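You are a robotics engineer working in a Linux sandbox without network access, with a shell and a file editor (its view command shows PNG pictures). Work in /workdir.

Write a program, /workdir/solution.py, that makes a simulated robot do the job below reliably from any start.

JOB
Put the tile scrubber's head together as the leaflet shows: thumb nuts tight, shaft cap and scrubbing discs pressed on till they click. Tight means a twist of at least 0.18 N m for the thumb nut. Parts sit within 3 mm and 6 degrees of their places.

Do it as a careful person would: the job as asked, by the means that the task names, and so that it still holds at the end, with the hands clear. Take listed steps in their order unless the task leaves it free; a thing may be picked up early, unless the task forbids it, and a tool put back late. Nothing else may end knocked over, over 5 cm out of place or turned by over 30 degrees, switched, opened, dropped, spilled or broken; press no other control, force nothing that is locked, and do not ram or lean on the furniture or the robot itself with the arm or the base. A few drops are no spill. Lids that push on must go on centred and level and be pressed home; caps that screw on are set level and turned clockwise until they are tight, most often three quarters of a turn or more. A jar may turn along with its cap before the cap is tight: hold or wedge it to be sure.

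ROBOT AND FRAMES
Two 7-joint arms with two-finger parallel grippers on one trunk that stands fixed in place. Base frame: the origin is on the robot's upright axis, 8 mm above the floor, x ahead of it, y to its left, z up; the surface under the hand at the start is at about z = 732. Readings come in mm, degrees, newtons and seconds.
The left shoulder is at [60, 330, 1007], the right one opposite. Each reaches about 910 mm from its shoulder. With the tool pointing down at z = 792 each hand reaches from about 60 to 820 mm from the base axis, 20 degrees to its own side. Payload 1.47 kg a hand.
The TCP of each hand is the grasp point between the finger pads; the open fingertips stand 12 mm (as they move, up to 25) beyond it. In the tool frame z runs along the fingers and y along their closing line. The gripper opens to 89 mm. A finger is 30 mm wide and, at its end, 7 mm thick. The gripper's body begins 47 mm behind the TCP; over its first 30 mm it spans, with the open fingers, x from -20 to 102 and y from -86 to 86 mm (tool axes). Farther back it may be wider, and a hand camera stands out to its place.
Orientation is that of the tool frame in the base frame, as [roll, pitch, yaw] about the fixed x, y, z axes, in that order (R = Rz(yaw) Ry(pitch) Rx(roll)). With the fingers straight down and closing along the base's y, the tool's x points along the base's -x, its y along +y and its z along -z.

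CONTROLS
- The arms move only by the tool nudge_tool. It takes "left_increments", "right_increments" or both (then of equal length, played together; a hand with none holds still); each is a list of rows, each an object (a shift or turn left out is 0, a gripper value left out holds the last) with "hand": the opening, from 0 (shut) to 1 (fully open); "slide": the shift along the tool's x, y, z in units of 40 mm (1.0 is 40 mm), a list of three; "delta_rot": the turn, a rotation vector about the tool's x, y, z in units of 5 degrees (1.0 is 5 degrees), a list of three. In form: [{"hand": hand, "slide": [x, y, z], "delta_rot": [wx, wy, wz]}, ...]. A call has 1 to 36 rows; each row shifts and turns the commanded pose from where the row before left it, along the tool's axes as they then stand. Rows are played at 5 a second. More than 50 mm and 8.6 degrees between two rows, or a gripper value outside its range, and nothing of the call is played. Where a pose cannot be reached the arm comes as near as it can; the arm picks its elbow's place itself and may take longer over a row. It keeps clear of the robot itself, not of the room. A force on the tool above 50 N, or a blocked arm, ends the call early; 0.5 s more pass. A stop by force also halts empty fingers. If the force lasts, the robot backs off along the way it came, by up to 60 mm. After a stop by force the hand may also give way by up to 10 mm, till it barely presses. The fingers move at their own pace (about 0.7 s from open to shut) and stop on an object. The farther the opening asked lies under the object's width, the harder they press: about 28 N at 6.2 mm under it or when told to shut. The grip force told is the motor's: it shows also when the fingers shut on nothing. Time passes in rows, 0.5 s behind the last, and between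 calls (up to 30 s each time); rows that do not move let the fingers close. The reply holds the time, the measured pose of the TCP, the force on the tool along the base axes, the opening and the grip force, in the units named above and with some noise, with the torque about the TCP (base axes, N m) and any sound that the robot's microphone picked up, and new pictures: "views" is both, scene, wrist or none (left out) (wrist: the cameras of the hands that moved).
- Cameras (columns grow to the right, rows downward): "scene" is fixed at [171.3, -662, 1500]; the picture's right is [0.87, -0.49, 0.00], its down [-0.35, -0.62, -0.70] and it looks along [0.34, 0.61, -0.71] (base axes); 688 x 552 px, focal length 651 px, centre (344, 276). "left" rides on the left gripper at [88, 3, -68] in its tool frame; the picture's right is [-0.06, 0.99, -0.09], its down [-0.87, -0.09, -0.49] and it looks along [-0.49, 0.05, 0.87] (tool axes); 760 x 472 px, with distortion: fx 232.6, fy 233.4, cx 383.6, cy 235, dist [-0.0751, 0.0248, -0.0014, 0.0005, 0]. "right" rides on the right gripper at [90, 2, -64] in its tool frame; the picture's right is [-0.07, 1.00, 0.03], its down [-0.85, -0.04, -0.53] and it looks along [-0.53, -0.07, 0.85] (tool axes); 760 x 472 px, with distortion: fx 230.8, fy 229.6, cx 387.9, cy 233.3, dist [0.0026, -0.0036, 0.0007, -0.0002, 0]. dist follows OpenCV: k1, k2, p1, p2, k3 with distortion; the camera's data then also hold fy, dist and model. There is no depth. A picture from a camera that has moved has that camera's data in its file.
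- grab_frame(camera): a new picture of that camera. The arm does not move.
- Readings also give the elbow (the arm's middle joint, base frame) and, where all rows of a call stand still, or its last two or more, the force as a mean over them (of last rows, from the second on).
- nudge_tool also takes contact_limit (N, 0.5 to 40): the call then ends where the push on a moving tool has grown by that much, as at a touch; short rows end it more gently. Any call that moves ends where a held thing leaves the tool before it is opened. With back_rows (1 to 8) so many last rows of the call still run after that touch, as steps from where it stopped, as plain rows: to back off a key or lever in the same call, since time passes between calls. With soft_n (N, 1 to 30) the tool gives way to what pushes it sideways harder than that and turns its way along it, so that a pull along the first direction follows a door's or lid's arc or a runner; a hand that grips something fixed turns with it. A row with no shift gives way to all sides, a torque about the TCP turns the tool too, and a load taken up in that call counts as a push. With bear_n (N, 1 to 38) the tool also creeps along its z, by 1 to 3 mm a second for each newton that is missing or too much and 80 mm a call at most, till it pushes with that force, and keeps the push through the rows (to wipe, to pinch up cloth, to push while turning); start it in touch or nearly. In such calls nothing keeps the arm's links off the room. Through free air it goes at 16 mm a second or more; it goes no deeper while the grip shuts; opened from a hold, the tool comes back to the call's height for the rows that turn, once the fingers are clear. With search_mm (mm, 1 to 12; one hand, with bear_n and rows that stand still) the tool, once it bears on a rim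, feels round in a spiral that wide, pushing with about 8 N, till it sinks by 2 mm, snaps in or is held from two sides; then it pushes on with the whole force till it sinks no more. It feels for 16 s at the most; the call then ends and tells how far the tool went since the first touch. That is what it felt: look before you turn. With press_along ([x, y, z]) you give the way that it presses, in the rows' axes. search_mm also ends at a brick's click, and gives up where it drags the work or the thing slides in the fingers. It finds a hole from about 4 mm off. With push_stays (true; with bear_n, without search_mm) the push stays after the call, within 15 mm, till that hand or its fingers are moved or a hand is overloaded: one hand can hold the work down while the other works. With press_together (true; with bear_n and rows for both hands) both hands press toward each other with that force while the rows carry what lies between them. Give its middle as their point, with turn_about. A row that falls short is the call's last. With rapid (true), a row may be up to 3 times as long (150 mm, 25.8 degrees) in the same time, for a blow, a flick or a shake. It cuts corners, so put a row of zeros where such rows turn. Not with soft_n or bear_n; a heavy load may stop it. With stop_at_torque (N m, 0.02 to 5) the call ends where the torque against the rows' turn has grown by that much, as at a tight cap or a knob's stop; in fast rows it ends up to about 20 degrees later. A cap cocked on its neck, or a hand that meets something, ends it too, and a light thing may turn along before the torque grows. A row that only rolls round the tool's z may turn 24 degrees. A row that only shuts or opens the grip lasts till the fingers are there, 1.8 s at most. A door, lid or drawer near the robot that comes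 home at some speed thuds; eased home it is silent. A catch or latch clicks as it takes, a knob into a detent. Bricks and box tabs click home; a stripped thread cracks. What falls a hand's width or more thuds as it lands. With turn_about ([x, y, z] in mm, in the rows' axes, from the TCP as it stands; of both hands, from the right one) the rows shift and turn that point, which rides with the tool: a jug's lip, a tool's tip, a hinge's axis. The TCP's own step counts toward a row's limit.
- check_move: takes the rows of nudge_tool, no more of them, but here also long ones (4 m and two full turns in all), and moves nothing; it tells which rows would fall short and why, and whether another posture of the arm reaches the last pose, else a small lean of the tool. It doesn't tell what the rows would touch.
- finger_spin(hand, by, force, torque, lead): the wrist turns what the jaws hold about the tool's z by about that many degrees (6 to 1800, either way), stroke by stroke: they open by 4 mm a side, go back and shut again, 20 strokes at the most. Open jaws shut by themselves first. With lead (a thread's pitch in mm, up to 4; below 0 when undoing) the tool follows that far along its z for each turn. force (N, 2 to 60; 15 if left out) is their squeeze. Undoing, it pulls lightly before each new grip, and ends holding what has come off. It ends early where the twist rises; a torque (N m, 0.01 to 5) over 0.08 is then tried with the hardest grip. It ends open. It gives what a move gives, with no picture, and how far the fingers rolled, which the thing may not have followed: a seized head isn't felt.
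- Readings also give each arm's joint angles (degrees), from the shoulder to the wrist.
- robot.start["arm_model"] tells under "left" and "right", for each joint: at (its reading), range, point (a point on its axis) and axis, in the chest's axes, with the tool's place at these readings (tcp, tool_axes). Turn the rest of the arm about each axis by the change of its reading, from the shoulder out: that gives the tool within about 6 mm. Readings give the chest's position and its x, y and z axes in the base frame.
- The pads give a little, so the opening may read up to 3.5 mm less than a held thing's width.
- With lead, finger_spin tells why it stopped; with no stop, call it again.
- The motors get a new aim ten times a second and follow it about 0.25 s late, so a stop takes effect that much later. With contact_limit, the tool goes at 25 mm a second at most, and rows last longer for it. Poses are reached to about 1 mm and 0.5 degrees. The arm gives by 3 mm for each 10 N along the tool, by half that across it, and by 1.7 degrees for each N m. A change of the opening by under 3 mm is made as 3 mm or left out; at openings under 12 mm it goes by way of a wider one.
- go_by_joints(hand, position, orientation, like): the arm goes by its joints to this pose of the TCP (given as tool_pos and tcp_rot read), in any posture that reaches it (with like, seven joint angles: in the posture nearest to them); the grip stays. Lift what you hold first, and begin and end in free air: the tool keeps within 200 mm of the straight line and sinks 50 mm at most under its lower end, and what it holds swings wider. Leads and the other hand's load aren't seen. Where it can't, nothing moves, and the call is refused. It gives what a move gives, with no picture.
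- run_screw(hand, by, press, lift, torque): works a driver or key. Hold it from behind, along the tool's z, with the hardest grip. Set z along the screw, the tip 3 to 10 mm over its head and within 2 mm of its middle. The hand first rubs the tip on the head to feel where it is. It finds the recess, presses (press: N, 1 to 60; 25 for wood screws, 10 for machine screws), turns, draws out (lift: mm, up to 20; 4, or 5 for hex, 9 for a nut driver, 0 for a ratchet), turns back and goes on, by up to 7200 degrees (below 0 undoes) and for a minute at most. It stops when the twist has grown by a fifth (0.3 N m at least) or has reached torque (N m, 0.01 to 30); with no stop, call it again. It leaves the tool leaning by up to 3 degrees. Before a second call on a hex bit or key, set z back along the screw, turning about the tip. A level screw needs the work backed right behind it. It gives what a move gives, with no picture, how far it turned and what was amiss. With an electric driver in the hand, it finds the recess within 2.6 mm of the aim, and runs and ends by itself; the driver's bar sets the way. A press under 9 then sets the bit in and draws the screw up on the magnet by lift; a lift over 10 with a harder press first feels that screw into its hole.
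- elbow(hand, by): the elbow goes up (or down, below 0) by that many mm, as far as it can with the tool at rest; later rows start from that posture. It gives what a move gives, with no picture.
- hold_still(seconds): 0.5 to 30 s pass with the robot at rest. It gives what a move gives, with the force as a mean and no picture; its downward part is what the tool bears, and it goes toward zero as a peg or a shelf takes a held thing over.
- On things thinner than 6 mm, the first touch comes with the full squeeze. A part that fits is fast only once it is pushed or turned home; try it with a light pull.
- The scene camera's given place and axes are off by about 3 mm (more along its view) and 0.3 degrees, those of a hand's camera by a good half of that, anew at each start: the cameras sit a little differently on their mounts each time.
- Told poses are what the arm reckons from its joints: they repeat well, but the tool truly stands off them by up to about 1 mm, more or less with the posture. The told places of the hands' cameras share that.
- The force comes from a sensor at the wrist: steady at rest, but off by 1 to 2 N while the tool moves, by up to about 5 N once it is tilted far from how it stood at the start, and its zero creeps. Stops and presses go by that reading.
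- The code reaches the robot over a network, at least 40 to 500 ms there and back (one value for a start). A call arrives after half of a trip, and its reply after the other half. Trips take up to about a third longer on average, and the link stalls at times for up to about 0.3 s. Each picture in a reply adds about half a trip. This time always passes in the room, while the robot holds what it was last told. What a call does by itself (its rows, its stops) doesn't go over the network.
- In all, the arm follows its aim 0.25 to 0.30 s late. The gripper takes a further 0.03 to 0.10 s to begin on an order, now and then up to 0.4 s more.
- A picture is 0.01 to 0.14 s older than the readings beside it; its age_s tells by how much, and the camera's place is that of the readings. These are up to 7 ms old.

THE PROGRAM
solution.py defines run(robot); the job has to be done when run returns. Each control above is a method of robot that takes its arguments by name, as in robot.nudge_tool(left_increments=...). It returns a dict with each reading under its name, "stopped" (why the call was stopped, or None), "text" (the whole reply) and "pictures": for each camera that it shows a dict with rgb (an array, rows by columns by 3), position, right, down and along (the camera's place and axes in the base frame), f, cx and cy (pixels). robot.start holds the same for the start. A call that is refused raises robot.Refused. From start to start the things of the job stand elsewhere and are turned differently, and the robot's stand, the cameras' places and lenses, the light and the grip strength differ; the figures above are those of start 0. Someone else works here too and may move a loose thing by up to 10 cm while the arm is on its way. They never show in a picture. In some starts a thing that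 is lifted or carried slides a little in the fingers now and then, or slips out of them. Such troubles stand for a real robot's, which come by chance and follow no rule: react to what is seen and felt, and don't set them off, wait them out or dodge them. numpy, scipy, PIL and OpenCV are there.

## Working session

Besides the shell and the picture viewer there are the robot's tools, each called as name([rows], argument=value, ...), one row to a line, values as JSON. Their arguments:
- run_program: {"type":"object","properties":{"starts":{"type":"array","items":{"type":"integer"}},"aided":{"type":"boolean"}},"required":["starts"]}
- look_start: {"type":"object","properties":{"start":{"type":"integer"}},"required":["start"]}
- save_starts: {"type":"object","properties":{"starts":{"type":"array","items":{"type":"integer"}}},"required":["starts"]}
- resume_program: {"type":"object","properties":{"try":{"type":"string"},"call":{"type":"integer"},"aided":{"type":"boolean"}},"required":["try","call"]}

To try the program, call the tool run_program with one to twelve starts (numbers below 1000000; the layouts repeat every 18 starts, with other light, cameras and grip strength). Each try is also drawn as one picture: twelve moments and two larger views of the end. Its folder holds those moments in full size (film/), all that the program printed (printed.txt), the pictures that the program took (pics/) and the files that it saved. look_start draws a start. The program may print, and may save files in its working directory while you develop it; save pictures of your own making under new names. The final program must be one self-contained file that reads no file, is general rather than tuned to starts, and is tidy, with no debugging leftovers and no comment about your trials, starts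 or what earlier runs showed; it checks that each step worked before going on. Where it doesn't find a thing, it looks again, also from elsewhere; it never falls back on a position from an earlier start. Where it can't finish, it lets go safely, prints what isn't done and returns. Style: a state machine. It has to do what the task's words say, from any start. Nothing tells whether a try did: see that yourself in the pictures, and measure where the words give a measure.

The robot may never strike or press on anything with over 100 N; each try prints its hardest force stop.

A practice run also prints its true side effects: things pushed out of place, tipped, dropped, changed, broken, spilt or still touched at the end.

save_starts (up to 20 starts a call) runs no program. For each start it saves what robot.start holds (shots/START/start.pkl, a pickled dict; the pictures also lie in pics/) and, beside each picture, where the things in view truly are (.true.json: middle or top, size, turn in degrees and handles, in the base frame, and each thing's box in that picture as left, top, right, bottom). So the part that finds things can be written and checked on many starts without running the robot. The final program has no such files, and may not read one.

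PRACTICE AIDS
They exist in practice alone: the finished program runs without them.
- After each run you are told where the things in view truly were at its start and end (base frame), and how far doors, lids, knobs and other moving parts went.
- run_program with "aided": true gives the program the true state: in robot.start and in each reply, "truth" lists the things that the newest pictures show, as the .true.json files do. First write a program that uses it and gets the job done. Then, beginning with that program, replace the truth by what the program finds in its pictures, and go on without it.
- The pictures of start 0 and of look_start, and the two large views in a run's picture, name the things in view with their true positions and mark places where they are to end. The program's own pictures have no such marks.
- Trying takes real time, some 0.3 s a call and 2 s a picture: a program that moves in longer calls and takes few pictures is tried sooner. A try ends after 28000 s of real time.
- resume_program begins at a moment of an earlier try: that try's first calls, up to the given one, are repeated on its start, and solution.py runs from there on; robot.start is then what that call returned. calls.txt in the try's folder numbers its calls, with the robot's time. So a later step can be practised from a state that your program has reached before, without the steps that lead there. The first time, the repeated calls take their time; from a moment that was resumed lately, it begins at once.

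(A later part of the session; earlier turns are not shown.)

```bash
cd /workdir && cat src/h_job.py
```

```text
# ---------------------------------------------------------------------------------------------
# The job, as a state machine: each state is a method that returns the next one
# ---------------------------------------------------------------------------------------------

TIGHT = 0.27                                # N m, safely over the 0.18 that the job asks for
THREAD_PITCH = 1.0
SEAT_TOLERANCE = 3.0
PRESS_FORCES = (12, 20, 26, 32, 38, 38)     # N, in turn until the part clicks
TRIES_PER_PART = 14
FASTENED = (CAP, NUT, DISC)


def with_spins(kind, poses):
    """These guesses, each in several spins; only the cover's spin is known well enough."""
    return [guess for pose in poses for guess in spun(kind.shape, pose, 1 if kind is COVER else 3)]


class Job:
    """locate > survey > choose > approach > pick > align > insert > fasten > record > choose ... > finish

    fasten leads to press, screw or verify. A part that has fallen over is measured by inspect; drag gets it
    out of a corner; set_down stands it up again, or passes it to the other hand. Any trouble leads to recover.
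    """

    def __init__(self, robot):
        self.robot = robot
        self.arms = [Arm(robot, "right"), Arm(robot, "left")]
        self.bench = None
        self.part = self.place = self.grasp = self.view_from_above = None
        self.held = None        # the part's pose in the tool's frame, while it is gripped
        self.failed = []        # poses of the hand in which it did not get hold of the part
        self.may_drag = False   # whether a grasp has failed since the part was last dragged
        self.tries = self.tries_at_survey = self.silent_presses = 0

    def run(self):
        state = self.locate
        while state:
            note("STATE", state.__name__)  #D
            try:
                state = state()
            except (Trouble, self.robot.Refused, np.linalg.LinAlgError) as trouble:
                print(f"{state.__name__}: {trouble}")
                note("TROUBLE", str(trouble)[:150])  #D
                self.tries += 1
                state = None if state == self.finish else self.recover
            if state and self.tries >= TRIES_PER_PART:
                state = self.finish

    # Helpers

    @property
    def to_do(self):
        return [kind for kind in LEAFLET_ORDER for _ in (self.bench.free_places(kind) if self.bench else kind.places)]

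    @property
    def in_hand(self):
        return self.arm.pose @ self.held

    @property
    def height(self):
        """Of the held part's underside over the board."""
        return self.in_hand.p[2] - self.bench.housing.p[2]

    def level(self, p, height):
        return at_height(p, self.bench.housing.p[2] + height)

    def use(self, arm):
        """Work with this arm from now on; the other one goes out of the way."""
        if arm is not self.arm or arm.contorted:
            self.withdraw()
        self.arm = arm
        if arm.board_level:
            self.bench.move_housing(Pose(at_height(self.bench.housing.p, arm.board_level), self.bench.housing.R))

    def rise(self, more=0.0):
        arm, height = self.arm, self.bench.travel_height + more
        stages = [arm.within_reach(Pose(self.level(arm.aim.p, h), arm.aim.R)) for h in np.arange(height, 0, -40)[::-1]]
        stages = [pose for pose in stages if pose.p[2] > arm.aim.p[2] + 3]
        if stages:
            arm.move(*stages)

    def withdraw(self):
        if self.bench:
            self.rise(40)
        self.arm.park()

    def travel(self, goal, opening=None):
        self.rise()
        self.arm.go(*route(self.bench, self.arm, goal), opening=opening)

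    def way_with_load(self, goal):
        return low_route(self.bench, self.arm, goal, self.held.place(self.part.kind.shape.hull))

    def lower(self, by, force=4.0, stride=5.0):
        """Go down by so much, or until something is touched."""
        self.arm.shift(-by * UP, contact_limit=force, stride=stride)

    @property
    def slipped(self):
        return abs(self.arm.opening - self.grasp.width) > 4

    def check_grip(self):
        if self.slipped:
            raise Trouble(f"the {self.part.kind.name} is not in the grip as it should be")

    def let_go(self, play=8.0):
        self.arm.set_opening(min(self.arm.opening + play, FULL_OPENING))
        self.held = None

    def look(self):
        view = self.arm.look()
        view.blockers = self.bench.blockers()
        return view

    def look_round(self, near):
        """Close views of this place from several sides."""
        bench = self.bench
        self.use(min(self.arms, key=lambda arm: level_distance(arm.shoulder, near)))
        arm, views = self.arm, []
        heading = bench.board.spin + 90 * arm.side
        for back, aside in ((110, 0), (50, 70), (0, 0), (50, -70)):
            p = bench.board.local(near - back * toward(heading) + aside * toward(heading + 90))
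            p = bench.board.place(np.minimum(p, [LEAFLET_FOOT - 40, np.inf, np.inf]))
            height = 75 if level_distance(near, bench.housing.p) > 270 else bench.travel_height - 15
            pose = arm.within_reach(tool_pose(self.level(p, height), heading))
            if views:
                arm.go(pose)
            else:
                self.travel(pose, opening=60)
            views.append(self.look())
        return views

    # States

    def locate(self):
        """Find the housing, and calibrate each hand's camera on it."""
        views = [View(picture) for picture in self.robot.start["pictures"].values()]
        for arm in self.arms[::-1]:
            arm.park()
        if self.tries:
            views = [View(self.robot.grab_frame(camera="scene")["pictures"]["scene"])]
        rough, share = find_red_ring(views, np.arange(730, 776, 15))
        if share < 0.4:
            raise Trouble("the housing is not in sight")
        self.bench = Bench(rough)
        for arm in self.arms:
            self.use(arm)
            views, arm.mount[:] = [], 0
            for aside, pitch, ahead, height in ((90, 25, -10, 160), (90, -25, -15, 120), (-90, -25, -15, 120),
                                                (-90, 30, 0, 110)):
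                heading = arm.outward(rough.p) + aside * arm.side
                arm.go(arm.within_reach(pitched(rough.p + ahead * toward(heading) + height * UP, heading, pitch)))
                views.append(arm.look())
                if len(views) == 1:
                    rough = find_rim(views[0], rough)
            housing, share = calibrate(views, arm.mount, rough)
            note("calib", arm.name, housing.p, housing.spin, share, arm.mount)  #D
            if share < 0.48:
                raise Trouble("the housing does not look as expected")
            self.bench.housing = self.bench.board = rough = housing
            arm.board_level = housing.p[2]
        return self.survey

    def survey(self):
        """Look over the whole board, and closely at what stays unexplained."""
        bench, views = self.bench, []
        for arm in sorted(self.arms, key=lambda arm: arm is not self.arm):
            self.use(arm)
            for y in (-20, 110, 240, 370):
                pose = pitched(bench.board.place([-15, y * arm.side, 165]), bench.board.spin + 90 * arm.side, 17)
                self.travel(arm.within_reach(pose), FULL_OPENING)
                views.append(self.look())
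        bench.board, _ = fit(MAT, bench.housing, views, ON_GROUND)
        bench.loose, bench.left_from, self.tries_at_survey = [], [], self.tries
        kind = self.to_do[0]
        bench.audit(kind, views)
        doubtful = bench.search(views)
        for near in bench.unexplained(views, 7)[:4]:
            if bench.missing(kind):
                bench.search(self.look_round(near))
        if bench.missing(kind):
            bench.hunt(kind, bench.housing.p, views + self.look_round(bench.housing.p))
        bench.admit(doubtful, views, FAIR_FIT)
        report(self)  #D
        if not any(part.kind is kind for part in bench.loose):
            self.tries += 3
            raise Trouble(f"no {kind.name} is in sight")
        return self.choose

    def choose(self):
        """Settle which part goes where next. One that is on its place already is finished there."""
        if not self.to_do:
            return self.finish
        bench, kind = self.bench, self.to_do[0]
        parts = [part for part in bench.loose if part.kind is kind]
        if not parts or self.tries > self.tries_at_survey + 3:
            return self.survey
        low_enough = kind.pin_top - 3 if kind in FASTENED else kind.seat + SEAT_TOLERANCE
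        for part in parts:
            place = bench.place_under(part)
            if place is not None and part.pose.p[2] - place[2] < low_enough:
                bench.loose.remove(part)
                self.part, self.place = part, bench.housing.local(place)
                return self.fasten
        in_the_way = [part for part in parts if level_distance(part.hull, bench.housing.p).min() < RIM_RADIUS - 2]
        self.part, place = next_pairing(bench, self.arms, in_the_way or parts, bench.free_places(kind))
        self.place = bench.housing.local(place)
        note("PART", kind.name, bench.housing.local(self.part.middle), self.part.pose.tilt, "to", self.place)  #D
        return self.approach if bench.stands_on_board(self.part) and len(self.failed) < 2 else self.inspect

    def retrieve(self):
        """Find the part that was last in the hand."""
        bench, kind, near = self.bench, self.part.kind, self.arm.pose.p
        self.part = None
        bench.hunt(kind, near, self.look_round(near))
        report(self)  #D
        return self.survey if bench.missing(kind) else self.choose

    def inspect(self):
        """Measure a part that does not stand squarely on the board."""
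        bench, part = self.bench, self.part
        views = self.look_round(part.middle)
        bench.loose.remove(part)
        self.part = max(bench.identify(part.kind, part.middle, views, LEANING if part.pose.tilt < 30 else TIPPED),
                        measure(part.kind, scattered(part.pose, 1.5), views, FREE), key=lambda seen: seen.score)
        bench.admit([self.part], views, FAIR_FIT, aloft=True)
        note("inspected", bench.housing.local(self.part.middle), self.part.pose.tilt, self.part.score)  #D
        if self.part not in bench.loose:
            bench.mirages.append(part.middle)
            bench.hunt(part.kind, part.middle, views, GOOD_FIT)
            self.part = None
            raise Trouble(f"the {part.kind.name} is not where it was seen")
        return self.approach

    def approach(self):
        """Choose an arm and a grasp, and check from above that nothing has moved."""
        bench, part = self.bench, self.part
        place = bench.housing.place(self.place)
        through = [arm for arm in self.arms if carry_cost(bench, arm, part.middle, place) < IMPOSSIBLE]
        options = []
        if bench.stands_on_board(part):
            part.pose = standing(self.level(part.pose.p, 0), part.pose.spin)
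            best = sorted(through, key=lambda arm: carry_cost(bench, arm, part.middle, place))[:1]
            options = ranked_grasps(bench, best, part, True, self.failed)
            options = options or ranked_grasps(bench, self.arms, part, True, self.failed)
        if not options and self.may_drag and ranked_drags(bench, self.arms, part, self.failed):
            return self.drag
        for arm, self.grasp in (options or ranked_grasps(bench, self.arms, part, False, self.failed))[:40:2]:
            self.use(arm)
            tool = self.grasp.stand_off(part)
            if arm.can_follow([*route(bench, arm, tool), part.pose @ self.grasp.tool]):
                break
        else:
            return self.drag
        note("grasp", arm.name, heading_and_lean(tool), self.grasp.pitch, self.grasp.width, self.grasp.opening, self.grasp.tool.local(part.kind.shape.middle))  #D
        self.travel(arm.within_reach(Pose(self.level(tool.p, bench.travel_height), tool.R)), self.grasp.opening)
        known = list(bench.loose)
        self.view_from_above = self.look()
        bench.refresh(self.view_from_above, part.middle)
        if part not in bench.loose or any(other not in known for other in bench.loose):
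            raise Trouble("something has been moved")
        return self.pick

    def drag(self):
        """Draw a part that the fingers can't get round into the open, under a light push on its top."""
        bench, part, self.may_drag = self.bench, self.part, False
        for arm, first, last in ranked_drags(bench, self.arms, part, self.failed)[:20]:
            self.use(arm)
            if arm.can_follow([*route(bench, arm, first), last]):
                break
        else:
            raise Trouble(f"no hand can get at the {part.kind.name}")
        self.failed.append(first)
        self.travel(arm.within_reach(Pose(self.level(first.p, bench.travel_height), first.R)), opening=0)
        arm.go(first.shifted(8 * UP), contact_limit=8, stride=5)
        self.lower(13, force=3, stride=2)
        arm.wipe(last.p - first.p, force=5)
        arm.shift(15 * UP, stride=8)
        bench.loose.remove(part)
        spot = part.middle + last.p - first.p
        bench.hunt(part.kind, spot, self.look_round(spot))
        if bench.vacant(part.middle, 0):
            self.failed = []
        self.tries += 1
        return self.choose

    def pick(self):
        """Measure the part from close by, grip it and lift it."""
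        arm, part, grasp = self.arm, self.part, self.grasp
        if grasp.square:
            part.pose = standing(self.level(part.pose.p, 0), part.pose.spin)
        self.failed.append(grasp.stand_off(part))
        self.may_drag = True
        arm.go(grasp.stand_off(part), contact_limit=10, stride=10)
        view = self.look()
        seen = measure(part.kind, scattered(part.pose, 1.5), [view], ON_GROUND)
        note("close", seen.score, seen.pose.p - part.pose.p)  #D
        in_sight = view.sees(part.hull).mean() > 0.6 and (grasp.square or len(self.failed) < 3)
        if in_sight and (seen.score < (FAIR_FIT if grasp.square else GONE) or norm(seen.pose.p - part.pose.p) > 5):
            raise Trouble(f"the {part.kind.name} has moved")
        if in_sight and grasp.square:
            part.pose = measure(part.kind, [seen.pose], [view, self.view_from_above], ON_GROUND).pose
            note("two views", part.pose.p - seen.pose.p, "free", measure(part.kind, [seen.pose], [view, self.view_from_above], LEVEL).pose.p - seen.pose.p)  #D
        tool = part.pose @ grasp.tool
        if not arm.move(tool, contact_limit=5, stride=5) and norm(arm.miss(tool)[:3]) > 2.5:
            raise Trouble("the fingers met something on the way in")
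        arm.set_opening(0)
        self.held = arm.pose.inverse() @ part.pose
        self.held.p[1] -= self.held.place(part.kind.shape.middle)[1]
        note("held", self.held.p)  #D
        self.bench.loose.remove(part)
        self.check_grip()
        comes_up = arm.shift(16 * UP + self.bench.out_from_under(part), stride=8, contact_limit=10)
        self.check_grip()
        if not comes_up:
            arm.move(tool, stride=8)
            self.let_go()
            raise Trouble(f"the {part.kind.name} does not come up")
        self.failed, self.may_drag = [], False
        reaches = carry_cost(self.bench, arm, self.bench.housing.place(self.place)) < IMPOSSIBLE
        return self.align if grasp.square and reaches else self.set_down

    def set_down(self):
        """Stand the held part on a free spot, to take it again squarely or with the other hand."""
        bench, arm, kind = self.bench, self.arm, self.part.kind
        self.part.pose = self.in_hand
        options = ranked_set_downs(bench, self.arms, arm, self.part, self.grasp, bench.housing.place(self.place))
        hover = bench.carry_height + 20 * self.slipped
        ways = (self.way_with_load(tool.shifted(hover * UP)) for tool in options[:60:3])
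        way = next(filter(arm.can_follow, ways), None)
        if way is None:
            raise Trouble(f"there is no room to put the {kind.name} down")
        arm.go(*way)
        self.lower(hover + 3, force=2.5, stride=2)
        spot = self.level(self.in_hand.place(kind.shape.middle), kind.shape.height / 2)
        self.let_go(max(self.grasp.opening - arm.opening, 6))
        arm.go(arm.aim.shifted(12 * UP - 25 * arm.aim.axis), stride=10)
        bench.hunt(kind, spot, self.look_round(spot))
        self.tries += 1
        return self.choose

    def seat_pose(self, height, spin):
        """The hand's pose that holds the part at this height over its place."""
        return standing(self.bench.housing.place(self.place + height * UP), spin) @ self.held.inverse()

    def seat_spins(self):
        """The spins in which the held part goes onto its place."""
        kind = self.part.kind
        if kind is COVER:
            return self.bench.housing.spin + np.arange(0, 360, 120)
        if kind is GEAR:
            axle = self.bench.housing.spin + bearing(self.place)
            return axle + 10 - (self.bench.fitted[0].pose.spin - axle) * 10 / 18 + np.arange(0, 360, 20)
        return self.in_hand.spin + np.arange(0, 360, 10)

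    def align(self):
        """Bring the part over its place, and measure both in one picture."""
        bench, arm, kind = self.bench, self.arm, self.part.kind
        obstacles = bench.obstacles()

        def cost(spin):
            tool = self.seat_pose(kind.seat, spin)
            wanted = 130 if kind is NUT else arm.wrist_angle(arm.pose)
            return hand_cost(bench, obstacles, arm, tool, kind.width + 8) + abs(arm.wrist_angle(tool) - wanted) / 200

        spin = min(self.seat_spins(), key=cost)
        hover = self.seat_pose(kind.pin_top + (25 if kind is DISC else 14), spin)
        arm.go(*self.way_with_load(arm.within_reach(hover.shifted(-90 * hover.R[:, 0])) if kind is COVER else hover))
        self.check_grip()
        view, expected = arm.look(), self.in_hand
        seen = Part(kind, *best_fit(kind.shape, with_spins(kind, scattered(expected, 1.5)), [view], ON_GROUND))
        free = Part(kind, *fit(kind.shape, seen.pose, [view], FREE)); note("inhand", kind.name, seen.score, arm.pose.local(seen.pose.p) - self.held.p, wrap(seen.pose.spin - expected.spin), "free", free.score, arm.pose.local(free.pose.p) - self.held.p, lean_to(free.pose.axis) @ arm.pose.R)  #D
        if seen.score < FAIR_FIT or norm(seen.pose.p - expected.p) > 2.0 + 0.15 * self.tries:
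            return self.set_down
        self.held = arm.pose.inverse() @ seen.pose
        view.clear &= 1 - cv2.dilate(view.footprint([seen.hull]), np.ones((7, 7), np.uint8))
        bench.follow_housing(view)
        if kind is GEAR:
            pinion = bench.fitted[0]
            pinion.pose = measure(PINION, spun(PINION.shape, pinion.pose, 9), [view], SPIN).pose
            note("pinion spin", wrap(pinion.pose.spin, 36))  #D
        spin = min(self.seat_spins(), key=lambda other: abs(wrap(other - self.in_hand.spin)))
        arm.go(self.seat_pose(self.height, spin))
        goal = self.seat_pose(kind.pin_top + 3, spin)
        if not arm.move(goal, contact_limit=5, stride=5) and norm(arm.miss(goal)[:3]) > 2.5:
            raise Trouble(f"something is in the way of the {kind.name}")
        arm.settle(goal)
        note("miss", arm.miss(goal))  #D
        return self.insert

    def insert(self):
        """Lower the part onto its pin, feeling for the hole where it catches."""
        arm, kind = self.arm, self.part.kind
        arm.heard = ""
        spin, twists, searches = self.in_hand.spin, iter((2, -2, 4, -4, 6, -6, 8, -8, 10)), 0
        for _ in range(12):
            if self.height > kind.pin_top:
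                self.lower(self.height - kind.pin_top + 3, stride=2)
            if not arm.stopped or self.height < kind.pin_top - 2.5:
                self.lower(self.height - kind.seat + 2)
            self.check_grip()
            note("height", self.height, arm.miss(self.seat_pose(self.height, spin))[:2])  #D
            if norm(arm.miss(self.seat_pose(self.height, self.in_hand.spin))[:2]) > 5:
                break
            if self.height < (kind.pin_top - 3.5 if kind in FASTENED else kind.seat + 2 + 2 * searches):
                self.part.pose = self.in_hand
                return self.fasten
            if kind is GEAR and abs(self.height - PINION.seat - 12) < 2:
                arm.shift(2 * UP)
                arm.go(self.seat_pose(self.height, spin + next(twists, 0)))
            elif searches < 3:
                searches += 1
                arm.bear(8, search_mm=3)
                note("searched", self.height, arm.miss(self.seat_pose(self.height, spin))[:2])  #D
                arm.stopped = None
            else:
                break
        raise Trouble(f"the {kind.name} does not go on")

    def fasten(self):
        kind = self.part.kind
        return self.screw if kind is NUT else self.press if kind in FASTENED else self.verify

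    def over_part(self, rise):
        """The hand's pose with the fingertips this far over the underside of the part on its place."""
        return tool_pose(self.part.pose.p + (rise + tip_reach(0)) * UP, heading_and_lean(self.arm.aim)[0])

    def feel_top(self):
        """Touch the part's top with the shut fingers. Returns how far it stands proud of its seat."""
        arm, kind = self.arm, self.part.kind
        above = self.over_part(kind.shape.height + 6)
        if level_distance(arm.pose.p, above.p) > 8:
            self.travel(above)
        arm.go(above, stride=10)
        arm.set_opening(0)
        arm.settle(above, tolerance=0.6)
        self.lower(22, force=3, stride=2)
        return self.proud

    @property
    def proud(self):
        kind = self.part.kind
        return self.arm.pose.p[2] - tip_reach(0) - self.bench.housing.p[2] - kind.seat - kind.shape.height

    def press(self):
        """Press the part home with the shut fingers until it clicks."""
        arm = self.arm
        if self.held:
            self.let_go()
        before = self.feel_top()
        for force in PRESS_FORCES:
            arm.bear(force, soft_n=4)
            if "snap" in arm.heard:
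                break
        proud = self.proud
        note("pressed", arm.heard, force, before, proud)  #D
        arm.shift(36 * UP, stride=6)
        self.silent_presses = 0 if "snap" in arm.heard else self.silent_presses + 1
        if self.silent_presses % 3 or abs(proud) > SEAT_TOLERANCE:
            raise Trouble(f"the {self.part.kind.name} did not click home")
        return self.record

    def screw(self):
        """Start the nut under a light push, run it down and tighten it."""
        arm = self.arm
        if not self.held:
            self.travel(self.over_part(NUT.shape.height + 4), opening=NUT.width + 12)
            arm.move(self.over_part(NUT.tip_height), contact_limit=4, stride=4)
            arm.set_opening(0)
        self.held = None
        arm.roll(arm.side * arm.joints[6] + 140, rows=14, bear_n=3, stop_at_torque=0.1)
        for _ in range(4):
            arm.call("finger_spin", by=720, lead=THREAD_PITCH, torque=TIGHT)
            if arm.stopped:
                break
        arm.set_opening(0)
        arm.roll(10, rows=10, stop_at_torque=TIGHT - 0.03)
        holds = "torque" in str(arm.stopped) and abs(arm.opening - NUT.width) < 4
        self.let_go()
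        proud = self.feel_top()
        note("screwed", holds, proud)  #D
        if not holds or proud > SEAT_TOLERANCE:
            raise Trouble("the thumb nut is not tight on the cover")
        return self.record

    def verify(self):
        """Let go, and see that the part sits at its place."""
        bench, arm, kind = self.bench, self.arm, self.part.kind
        if self.held:
            self.let_go()
        arm.go(Pose(self.level(self.part.pose.p, 108), arm.aim.R), stride=15)
        arm.set_opening(70)
        view = arm.look()
        bench.follow_housing(view)
        view.blockers = bench.blockers()
        seat = standing(bench.housing.place(self.place + kind.seat * UP), self.part.pose.spin)
        guesses = with_spins(kind, [seat.shifted(up * UP) for up in range(0, 13, 2)])
        self.part.pose, share = best_fit(kind.shape, guesses, [view], ON_PIN)
        note("SEATED", kind.name, share, self.part.pose.p[2] - seat.p[2], 0)  #D
        if share < FAIR_FIT or not -2 * SEAT_TOLERANCE < self.part.pose.p[2] - seat.p[2] < SEAT_TOLERANCE:
            raise Trouble(f"the {kind.name} is not seen at its place")
        return self.record

    def record(self):
        self.part.pose = standing(self.bench.housing.place(self.place + self.part.kind.seat * UP), self.part.pose.spin)
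        self.bench.fitted.append(self.part)
        self.part, self.tries, self.tries_at_survey = None, 0, 0
        return self.choose

    def recover(self):
        """Put down what is still in the hand, or look for what has left it."""
        arm = self.arm
        if not self.bench or not all(arm.board_level for arm in self.arms):
            return self.locate
        if self.held and arm.opening > 5 and self.height > 12:
            return self.set_down
        if self.held:
            self.let_go(12)
        self.rise()
        return self.retrieve if self.part and self.part not in self.bench.loose else self.choose

    def finish(self):
        """Leave with empty hands, and say what is left to do."""
        if self.to_do:
            print("Not fitted:", ", ".join(kind.name for kind in self.to_do))
        if self.held:
            self.arm.shift(-(self.height + BOARD_THICKNESS) * UP, contact_limit=3)
            self.let_go(12)
        self.withdraw()


def run(robot):
    robot = spy(robot)  #D
    Job(robot).run()
```

```bash
cd /workdir && cat src/g_plan.py src/f_arm.py
```

```text
# ---------------------------------------------------------------------------------------------
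# Planning: where the hand fits
# ---------------------------------------------------------------------------------------------

LEAFLET_FOOT, LEAFLET_SLOPE = 165.0, 0.4
PITCH_RANGE = (-20.0, 62.0)
IMPOSSIBLE = 1000.0
CAMERA = np.array([90.0, 0.0, -70.0])
HEADINGS = np.arange(0, 360, 15.0)


@lru_cache(maxsize=64)
def hand_points(opening):
    """Points on the fingers, the camera and the wrist, in the tool's frame."""
    profile = [(0, 0), (0, 7), (17, 12.5), (33, 12.5), (44, 29), (55, 45), (75, 45)]
    fingers = [(x, side * (opening / 2 + out), tip_reach(opening) - back)
               for back, out in profile for x in np.linspace(-15, 15, 5) for side in (1, -1)]
    fingers += [(x, side * (opening / 2 + out), tip_reach(opening) - back)
                for back, out, x, side in itertools.product((4, 8, 12, 22, 27), (0, 8), (-15, 15), (1, -1))]
    body = list(itertools.product((-20, 40, 70, 90, 108), (-22, 0, 22), (-50, -95)))
    return np.vstack([fingers, body, *(circle(55, z, count=12)[0] for z in (-130, -200, -300))])


def reach_cost(arm, tool):
    stretch = arm.stretch(tool)
    to_other_hand = level_distance(tool.place([0, 0, -100]), arm.rest * [1, -1, 1])
    if stretch > FULL_STRETCH or stretch < 115 or to_other_hand < 240:
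        return IMPOSSIBLE
    return max(0, stretch - 600, (230 - stretch) / 3) / 20 + stretch / 1000


def hand_cost(bench, obstacles, arm, tool, opening):
    """How awkward the hand is here: for its reach, its wrist, the things round it and the leaflet behind."""
    points = tool.place(hand_points(opening))
    behind, _, height = bench.board.local(points).T
    over_ground = np.minimum(np.maximum(bench.beyond_board(points), 3 * height), 3 * (height + BOARD_THICKNESS))
    gap = min(gap_to(obstacles, points), over_ground.min())
    trespass = max(0, np.max(behind - LEAFLET_FOOT - LEAFLET_SLOPE * height))
    wrist = abs(arm.wrist_angle(tool))
    if gap < 0.5 or wrist > 166:
        return IMPOSSIBLE
    reach = max(reach_cost(arm, tool.shifted(-back * tool.axis)) for back in (0, 50))
    return reach + 12 / min(gap, 12) + (trespass / 8) ** 2 + max(0, wrist - 100) / 100


@dataclass
class Grasp:
    tool: Pose      # in the part's frame
    width: float
    opening: float
    pitch: float    # of the hand, when the part is upright
    square: bool    # the grip in which the part can be fitted

    def stand_off(self, part):
        """The hand's pose just before the fingers pass the part."""
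        tool = part.pose @ self.tool
        return tool.shifted((tool.local(part.hull)[:, 2].min() - tip_reach(self.width) - 8) * tool.axis)


def grasps_of(part, square):
    """Grasps with their costs: only the square ones, or all in which the pads meet one cylinder alone."""
    kind, hull = part.kind, part.kind.shape.hull
    if square:
        height = kind.tip_height + tip_reach(kind.width)
        for heading, (play, cost) in itertools.product(HEADINGS, ((16, 0), (8, 1))):
            yield cost, Grasp(tool_pose(UP * height, heading), kind.width, kind.width + play, 0.0, True)
        return
    downhill = bearing(part.pose.R[2]) if part.pose.tilt > 7 else 0
    pitches = (0, -20, 15, 30, 45, 60, 70, 80, 90, 100, 110, -45, -70, -90, -120, 135, 148, 160, 170, 180)
    waists = [(radius, (foot + top) / 2) for _, _, radius, foot, top in kind.shape.solids if radius < 35]
    waists += [(radius, top - 1.5) for _, _, radius, foot, top in kind.shape.smooth if top - foot > 15]
    for heading, pitch in itertools.product(HEADINGS + downhill, pitches):
        hand = pitched(np.zeros(3), heading, pitch)
        across, along = (part.pose.R @ hand.R)[2, 1:]
        if along > -0.46 or abs(across) > 0.42:
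            continue
        askew = abs(pitch - np.clip(pitch, *PITCH_RANGE))
        cost = abs(pitch) / 60 + 3 * (1 + along) + 5 * abs(across) + min((askew / 14) ** 2, 12 + askew / 30)
        for (radius, height), aside, depth in itertools.product(waists, (0, 4, -4, 7, -7, 11, -11), (8, 5, 3, 1.5, -1)):
            tip = tip_reach(2 * radius)
            tool = hand.shifted(UP * height - hand.place([aside, 0, tip - depth]))
            x, y, z = tool.local(hull).T
            if not np.any((np.abs(x) < 16) & (np.abs(y) > radius + 0.5) & (z < tip + 1)):
                for play in (12, 6, 3):
                    yield (cost + (aside / 7) ** 2 + 9 / (depth + 2) + 12 / play,
                           Grasp(tool, 2 * radius, 2 * radius + play, pitch, False))
    if abs(part.pose.tilt - 90) < 25 and kind.shape.radius < 20:
        length = kind.shape.height
        for swing, side, aside, past in itertools.product((0, 20, -20), (1, -1), (0, 6, -6, 11, -11), (3, -2)):
            along = -toward(downhill + swing)
            hand = Pose(kind.shape.middle, np.array([np.cross(side * UP, along), side * UP, along]).T)
            tool = Pose(hand.place([aside, 0, past - tip_reach(length)]), hand.R)
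            yield 22 + (aside / 7) ** 2 - past / 3, Grasp(tool, length, length + 8, 0.0, False)


def ranked_grasps(bench, arms, part, square, failed):
    """Possible pairs of arm and grasp, the best first. Hand poses like the failed ones rank low."""
    obstacles, options = bench.obstacles(apart_from=[part]), []
    obstacles = obstacles[level_distance(obstacles, part.middle) - obstacles[:, 2] < 130]
    for (cost, grasp), arm in itertools.product(grasps_of(part, square), arms):
        tool = part.pose @ grasp.tool
        cost += hand_cost(bench, obstacles, arm, tool, grasp.opening)
        if cost < IMPOSSIBLE:
            hidden = gap_to(obstacles, np.linspace(part.middle, tool.place(CAMERA), 40)[:20]) < 0
            takes_more = gap_to(obstacles, tool.place(hand_points(grasp.width - 6))) < 0
            alike = sum(abs(tool.R[:, 1] @ pose.R[:, 1]) > 0.8 for pose in failed)
            same = sum(norm(tool.local(pose.p)[:2]) < 2.5 and tool.axis @ pose.axis > 0.99 for pose in failed)
            options.append((cost + 2 * hidden + 10 * takes_more + 5 * alike + 4 * same, arm, grasp))
    note("grasp costs", np.sort([o[0] for o in options])[:3])  #D
    return [option[1:] for option in sorted(options, key=lambda o: o[0])]


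def way_out(bench, part):
    """The level shift that gives a hemmed-in part the most room, if there is one worth making."""
    obstacles, underside = bench.obstacles(apart_from=[part]), part.hull[:, 2].min()
    walls, rise = obstacles[obstacles[:, 3] > underside + 5], underside - bench.housing.p[2]
    radius = level_distance(part.hull, part.middle).max()
    shifts = disc_of_offsets(45, 3)
    paths = part.middle + np.linspace(0, 1, 10)[:, None, None] * shifts
    room = np.min(level_distance(paths[..., None, :], walls) - walls[:, 2], -1, initial=radius + 22)
    if rise < -BOARD_THICKNESS / 2:
        room = np.minimum(room, bench.beyond_board(paths))
    elif rise < FLOOR_HEIGHT - 5:
        room = np.minimum(room, -bench.beyond_board(paths))
    else:
        room = np.minimum(room, RIM_RADIUS - level_distance(paths, bench.housing.p))
    gains = np.where(room.min(0) > np.minimum(room[0], radius) - 1, room[-1] - room[0] - norm(shifts) / 15, 0)
    return shifts[np.argmax(gains)] if gains.max() > 2 else None


def ranked_drags(bench, arms, part, failed):
    """Arms, each with a first and a last pose in which its shut fingertips bear on the part's top."""
    shift, hull = way_out(bench, part), part.hull
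    if shift is None:
        return []
    obstacles, options = bench.obstacles(apart_from=[part]), []
    crown = at_height(hull[hull[:, 2] > hull[:, 2].max() - 4].mean(0), hull[:, 2].max())
    for heading, x, y, arm in itertools.product(HEADINGS, range(-21, 22, 3), range(-9, 10, 3), arms):
        hand = tool_pose(np.zeros(3), heading)
        first = hand.shifted(crown - hand.place([x, y, tip_reach(0)]))
        cost = (x / 8) ** 2 + (y / 4) ** 2 + 3 * sum(level_distance(first.p, pose.p) < 4 for pose in failed)
        cost += hand_cost(bench, obstacles, arm, first, 0)
        if cost < IMPOSSIBLE:
            options.append((cost + hand_cost(bench, obstacles, arm, first.shifted(shift), 0), arm, first))
    note("drag costs", np.sort([o[0] for o in options])[:3], shift)  #D
    return [(arm, first, first.shifted(shift)) for cost, arm, first in sorted(options, key=lambda o: o[0])
            if cost < IMPOSSIBLE]


def carry_cost(bench, arm, *places):
    return sum(reach_cost(arm, tool_pose(at_height(p, bench.housing.p[2] + 105), 0)) for p in places)


def ranked_set_downs(bench, arms, arm, part, grasp, place):
    """Poses of the hand that stand its part on a free spot from where an arm can take it to its place."""
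    obstacles, radius = bench.obstacles(), part.kind.shape.radius
    spots = bench.cells(20, -min(radius + 35, 70)).reshape(-1, 3)
    room = gap_to(obstacles + [0, 0, 0, 100], spots[:, None]) - radius
    costs = np.where(room > 3, 120 / np.clip(room, 3, 70), IMPOSSIBLE) + level_distance(spots, part.middle) / 300
    costs += [carry_cost(bench, arm, spot) + min(carry_cost(bench, a, spot, place) for a in arms) for spot in spots]
    middle = grasp.tool.local(part.kind.shape.middle)
    lowest = np.vstack([grasp.tool.local(part.kind.shape.hull), hand_points(grasp.width) + UP])
    options = []
    pitches = {np.clip(grasp.pitch, PITCH_RANGE[0] - more, PITCH_RANGE[1] + more) for more in (0, 13)}
    for k, heading, pitch in itertools.product(np.argsort(costs)[:20], HEADINGS, pitches):
        hand = pitched(np.zeros(3), heading, pitch)
        tool = hand.shifted(spots[k] - at_height(hand.place(middle), hand.place(lowest)[:, 2].min()))
        straight_wrist = abs(grasp.pitch) * abs(abs(arm.wrist_angle(tool)) - 70) / 3000
        options.append((costs[k] + straight_wrist + max(abs(grasp.pitch - pitch), 15) / 4 + abs(pitch) / 20
                        + hand_cost(bench, obstacles, arm, tool.shifted(3 * UP), grasp.opening), tool))
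    note("set down costs", np.sort([o[0] for o in options])[:3])  #D
    return [tool for cost, tool in sorted(options, key=lambda o: o[0]) if cost < IMPOSSIBLE]


def next_pairing(bench, arms, parts, places):
    """The part to take next and its place, such that few parts have to change hands."""
    def cost(pair):
        part, place = pair
        return min(8, *(carry_cost(bench, arm, part.middle, place) for arm in arms)) - part.score

    plans = [list(zip(parts, order)) for order in itertools.permutations(places)]
    return min(min(plans, key=lambda plan: sum(map(cost, plan))), key=cost)


def route(bench, arm, goal):
    """Up, across and down. Near the leaflet the hand draws back before it turns."""
    ends = [arm.within_reach(Pose(at_height(pose.p, max(pose.p[2], bench.housing.p[2] + bench.travel_height)),
                                  pose.R)) for pose in (arm.aim, goal)]
    turning = norm(turn_vector(goal.R @ arm.aim.R.T)) > 20
    back = [pose.shifted(min(0, 90 - bench.board.local(pose.p)[0]) * bench.board.R[:, 0]) for pose in ends if turning]
    poses = [arm.aim]
    for pose in (ends[0], *back, ends[1], goal):
        if norm(pose.p - poses[-1].p) > 2 or norm(turn_vector(pose.R @ poses[-1].R.T)) > 1:
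            poses.append(pose)
    return poses[1:] or [goal]


def low_route(bench, arm, goal, load):
    """The way for a hand that carries these points: it climbs only as far as the things in its way require."""
    points = np.vstack([hand_points(arm.opening), load])
    track = arm.way([Pose(at_height(pose.p, arm.aim.p[2]), pose.R) for pose in route(bench, arm, goal)], stride=22)
    obstacles = np.vstack([bench.obstacles(), [0, 0, np.inf, bench.housing.p[2] + bench.carry_height - 8]])
    lifts = []
    for pose in track:
        placed = pose.place(points)
        near = level_distance(placed[:, None], obstacles) < obstacles[:, 2] + 10
        lifts.append(max(0, np.max((obstacles[:, 3] + 8 - placed[:, 2:])[near])))
    lifts = np.maximum.accumulate([*lifts, goal.p[2] - arm.aim.p[2]])[1:]
    lifts = [np.max(lifts[k:] - 20 * np.arange(len(lifts) - k)) for k in range(len(lifts))]
    return [arm.within_reach(pose.shifted(lift * UP)) for pose, lift in zip(track, lifts)] + [goal]


# ---------------------------------------------------------------------------------------------
# The arms
# ---------------------------------------------------------------------------------------------

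FINGERS_DOWN = np.diag([1.0, -1.0, -1.0])
FULL_OPENING, FULL_STRETCH = 89.0, 640.0


class Trouble(Exception):
    """A step did not go as planned."""


def tool_pose(p, heading, lean=np.zeros(3)):
    """Fingers down, the camera's side toward heading, then leant by a level rotation vector."""
    return Pose(p, turn(lean) @ turn(UP * heading) @ FINGERS_DOWN)


def pitched(p, heading, pitch):
    """Fingers down, then swung toward the camera's side by pitch, which lifts the camera."""
    return tool_pose(p, heading, pitch * toward(heading - 90))


def heading_and_lean(tool):
    flipped = Pose(tool.p, tool.R @ FINGERS_DOWN)
    return flipped.spin, lean_to(flipped.axis)


def rows_through(poses):
    steps = [a.inverse() @ b for a, b in zip(poses, poses[1:])]
    return [{"slide": (step.p / 40).tolist(), "delta_rot": (turn_vector(step.R) / 5).tolist()} for step in steps]


class Arm:
    """One arm, moved by absolute poses."""

    def __init__(self, robot, name):
        self.robot, self.name = robot, name
        self.side = 1 if name == "left" else -1
        start = robot.start
        self.shoulder = np.add(start["chest position"], [60, 330 * self.side, 0])
        self.rest = np.array([350.0, 430.0 * self.side, 1010.0])
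        self.mount, self.board_level, self.parked, self.heard = np.zeros(6), None, False, ""
        self.read(start)
        self.aim = self.pose

    def read(self, reply):
        own = {k[len(self.name) + 1:]: v for k, v in reply.items() if k.startswith(self.name)}
        self.pose = Pose(own["tool_pos"], Rotation.from_euler("xyz", own["tcp_rot"], degrees=True).as_matrix())
        self.opening, self.joints = own["grip_width"], np.array(own["joint angles"])
        self.heard += str(reply.get("heard") or "")
        self.stopped = reply["stopped"] or next((k for k in own if "out of reach" in k), None)

    def call(self, control, **arguments):
        """Run a control that moves the arm by itself."""
        self.read(getattr(self.robot, control)(hand=self.name, **arguments))
        self.aim = self.pose

    @property
    def contorted(self):
        """Whether the elbow has wandered aside or the wrist has folded over."""
        return abs(self.joints[2]) > 25 or self.joints[5] < 20

    def park(self):
        """Go to the rest place at the side, which also gives the elbow its usual place again."""
        if not self.parked:
            self.call("go_by_joints", position=self.rest.tolist(), orientation=[180, 0, 90 * self.side],
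                      like=[-19, -20, 0, 120, 0, 80, 71])
            self.parked = not self.stopped

    def play(self, rows, **options):
        self.parked = False
        self.read(self.robot.nudge_tool(**{self.name + "_increments": rows}, **options))

    def outward(self, p):
        return bearing(p - self.shoulder)

    def stretch(self, tool):
        """Distance from the shoulder to the wrist with the tool at this pose."""
        flange = tool.place([0, 0, -247.0]) - self.shoulder
        along = flange @ tool.axis
        return np.hypot(norm(flange - along * tool.axis) - 76, along)

    def within_reach(self, tool):
        while self.stretch(tool) > FULL_STRETCH:
            tool = tool.shifted(-2 * toward(self.outward(tool.p)))
        return tool

    def wrist_angle(self, tool):
        return wrap(heading_and_lean(tool)[0] - self.outward(tool.p))

    def way(self, goals, stride=45.0, swing=8.0):
        """Poses in short steps from the aim through the goals; a long turn goes the way that the wrist allows."""
        poses, wrist = [self.aim], self.side * self.joints[6]
        for start, goal in zip([self.aim, *goals], goals):
            (heading, lean), (end_heading, end_lean) = heading_and_lean(start), heading_and_lean(goal)
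            wrist += wrap(self.wrist_angle(start) - wrist) + self.outward(start.p) - self.outward(goal.p)
            sweep = wrap(end_heading - heading)
            if abs(sweep) > 25 or level_distance(start.p, goal.p) > 80:
                sweep = wrap(wrist + sweep) - wrist
            wrist += sweep
            turning = abs(sweep) + norm(end_lean - lean)
            count = np.ceil(max(norm(goal.p - start.p) / stride, turning / swing, 1) - 0.01)
            poses += [tool_pose(start.p + share * (goal.p - start.p), heading + share * sweep,
                                lean + share * (end_lean - lean)) for share in np.arange(1, count + 1) / count]
        return poses

    def can_follow(self, goals):
        poses = self.way(goals)
        rows = rows_through([poses[int(k)] for k in np.linspace(0, len(poses) - 1, min(len(poses), 24))])
        return "every row is in reach" in self.robot.check_move(**{self.name + "_increments": rows})["text"]

    def move(self, *goals, opening=None, stride=45.0, **options):
        """Go straight from goal to goal. Returns whether the arm got to the last without a stop."""
        rows = rows_through(self.way(goals, stride))
        if opening is not None:
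            rows[0]["hand"] = opening / FULL_OPENING
        for first in range(0, len(rows), 36):
            self.play(rows[first:first + 36], **options)
            if self.stopped:
                break
        miss = self.miss(goals[-1])
        self.aim = self.pose if self.stopped or norm(miss[:3]) > 4 else goals[-1].changed(-0.3 * miss)
        return not self.stopped

    def go(self, *goals, **options):
        if not self.move(*goals, **options):
            raise Trouble(f"the {self.name} arm was stopped: {self.stopped}")

    def miss(self, goal):
        return np.concatenate([goal.p - self.pose.p, turn_vector(goal.R @ self.pose.R.T)])

    def settle(self, goal, tolerance=0.3, tries=5):
        """Trim the aim until the fingertips stand where they would with the tool at goal."""
        tips = [0, 0, 25.0]
        for _ in range(tries):
            miss = self.miss(goal)
            if level_distance(goal.place(tips), self.pose.place(tips)) < tolerance and abs(miss[2]) < 0.8 \
                    and norm(miss[3:]) < 0.5:
                break
            self.shift(0.6 * miss)

    def shift(self, change, **options):
        """Move the aim by a step as in Pose.changed, keeping any trim."""
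        return self.move(self.aim.changed(np.concatenate([change, np.zeros(6 - len(change))])), **options)

    def set_opening(self, opening):
        self.play([{"hand": opening / FULL_OPENING}])

    def bear(self, force, rows=5, **options):
        """Creep along the fingers until they push with this force."""
        self.play([{}] * rows, bear_n=force, **options)
        self.aim = self.pose

    def wipe(self, by, force):
        """Build up this push along the fingers, and keep it through a slow shift."""
        self.play([{}] * 8 + rows_through(self.way([self.aim.shifted(by)], stride=2)), bear_n=force, soft_n=3 * force)
        self.aim = self.pose

    def roll(self, angle, rows, **options):
        """Turn about the fingers, clockwise from above."""
        self.play([{"delta_rot": [0, 0, angle / rows / 5]}] * rows, **options)
        self.aim = self.pose

    def look(self):
        picture = self.robot.grab_frame(camera=self.name)["pictures"][self.name]
        return View(picture, self.mount, self.pose, self.opening)
```

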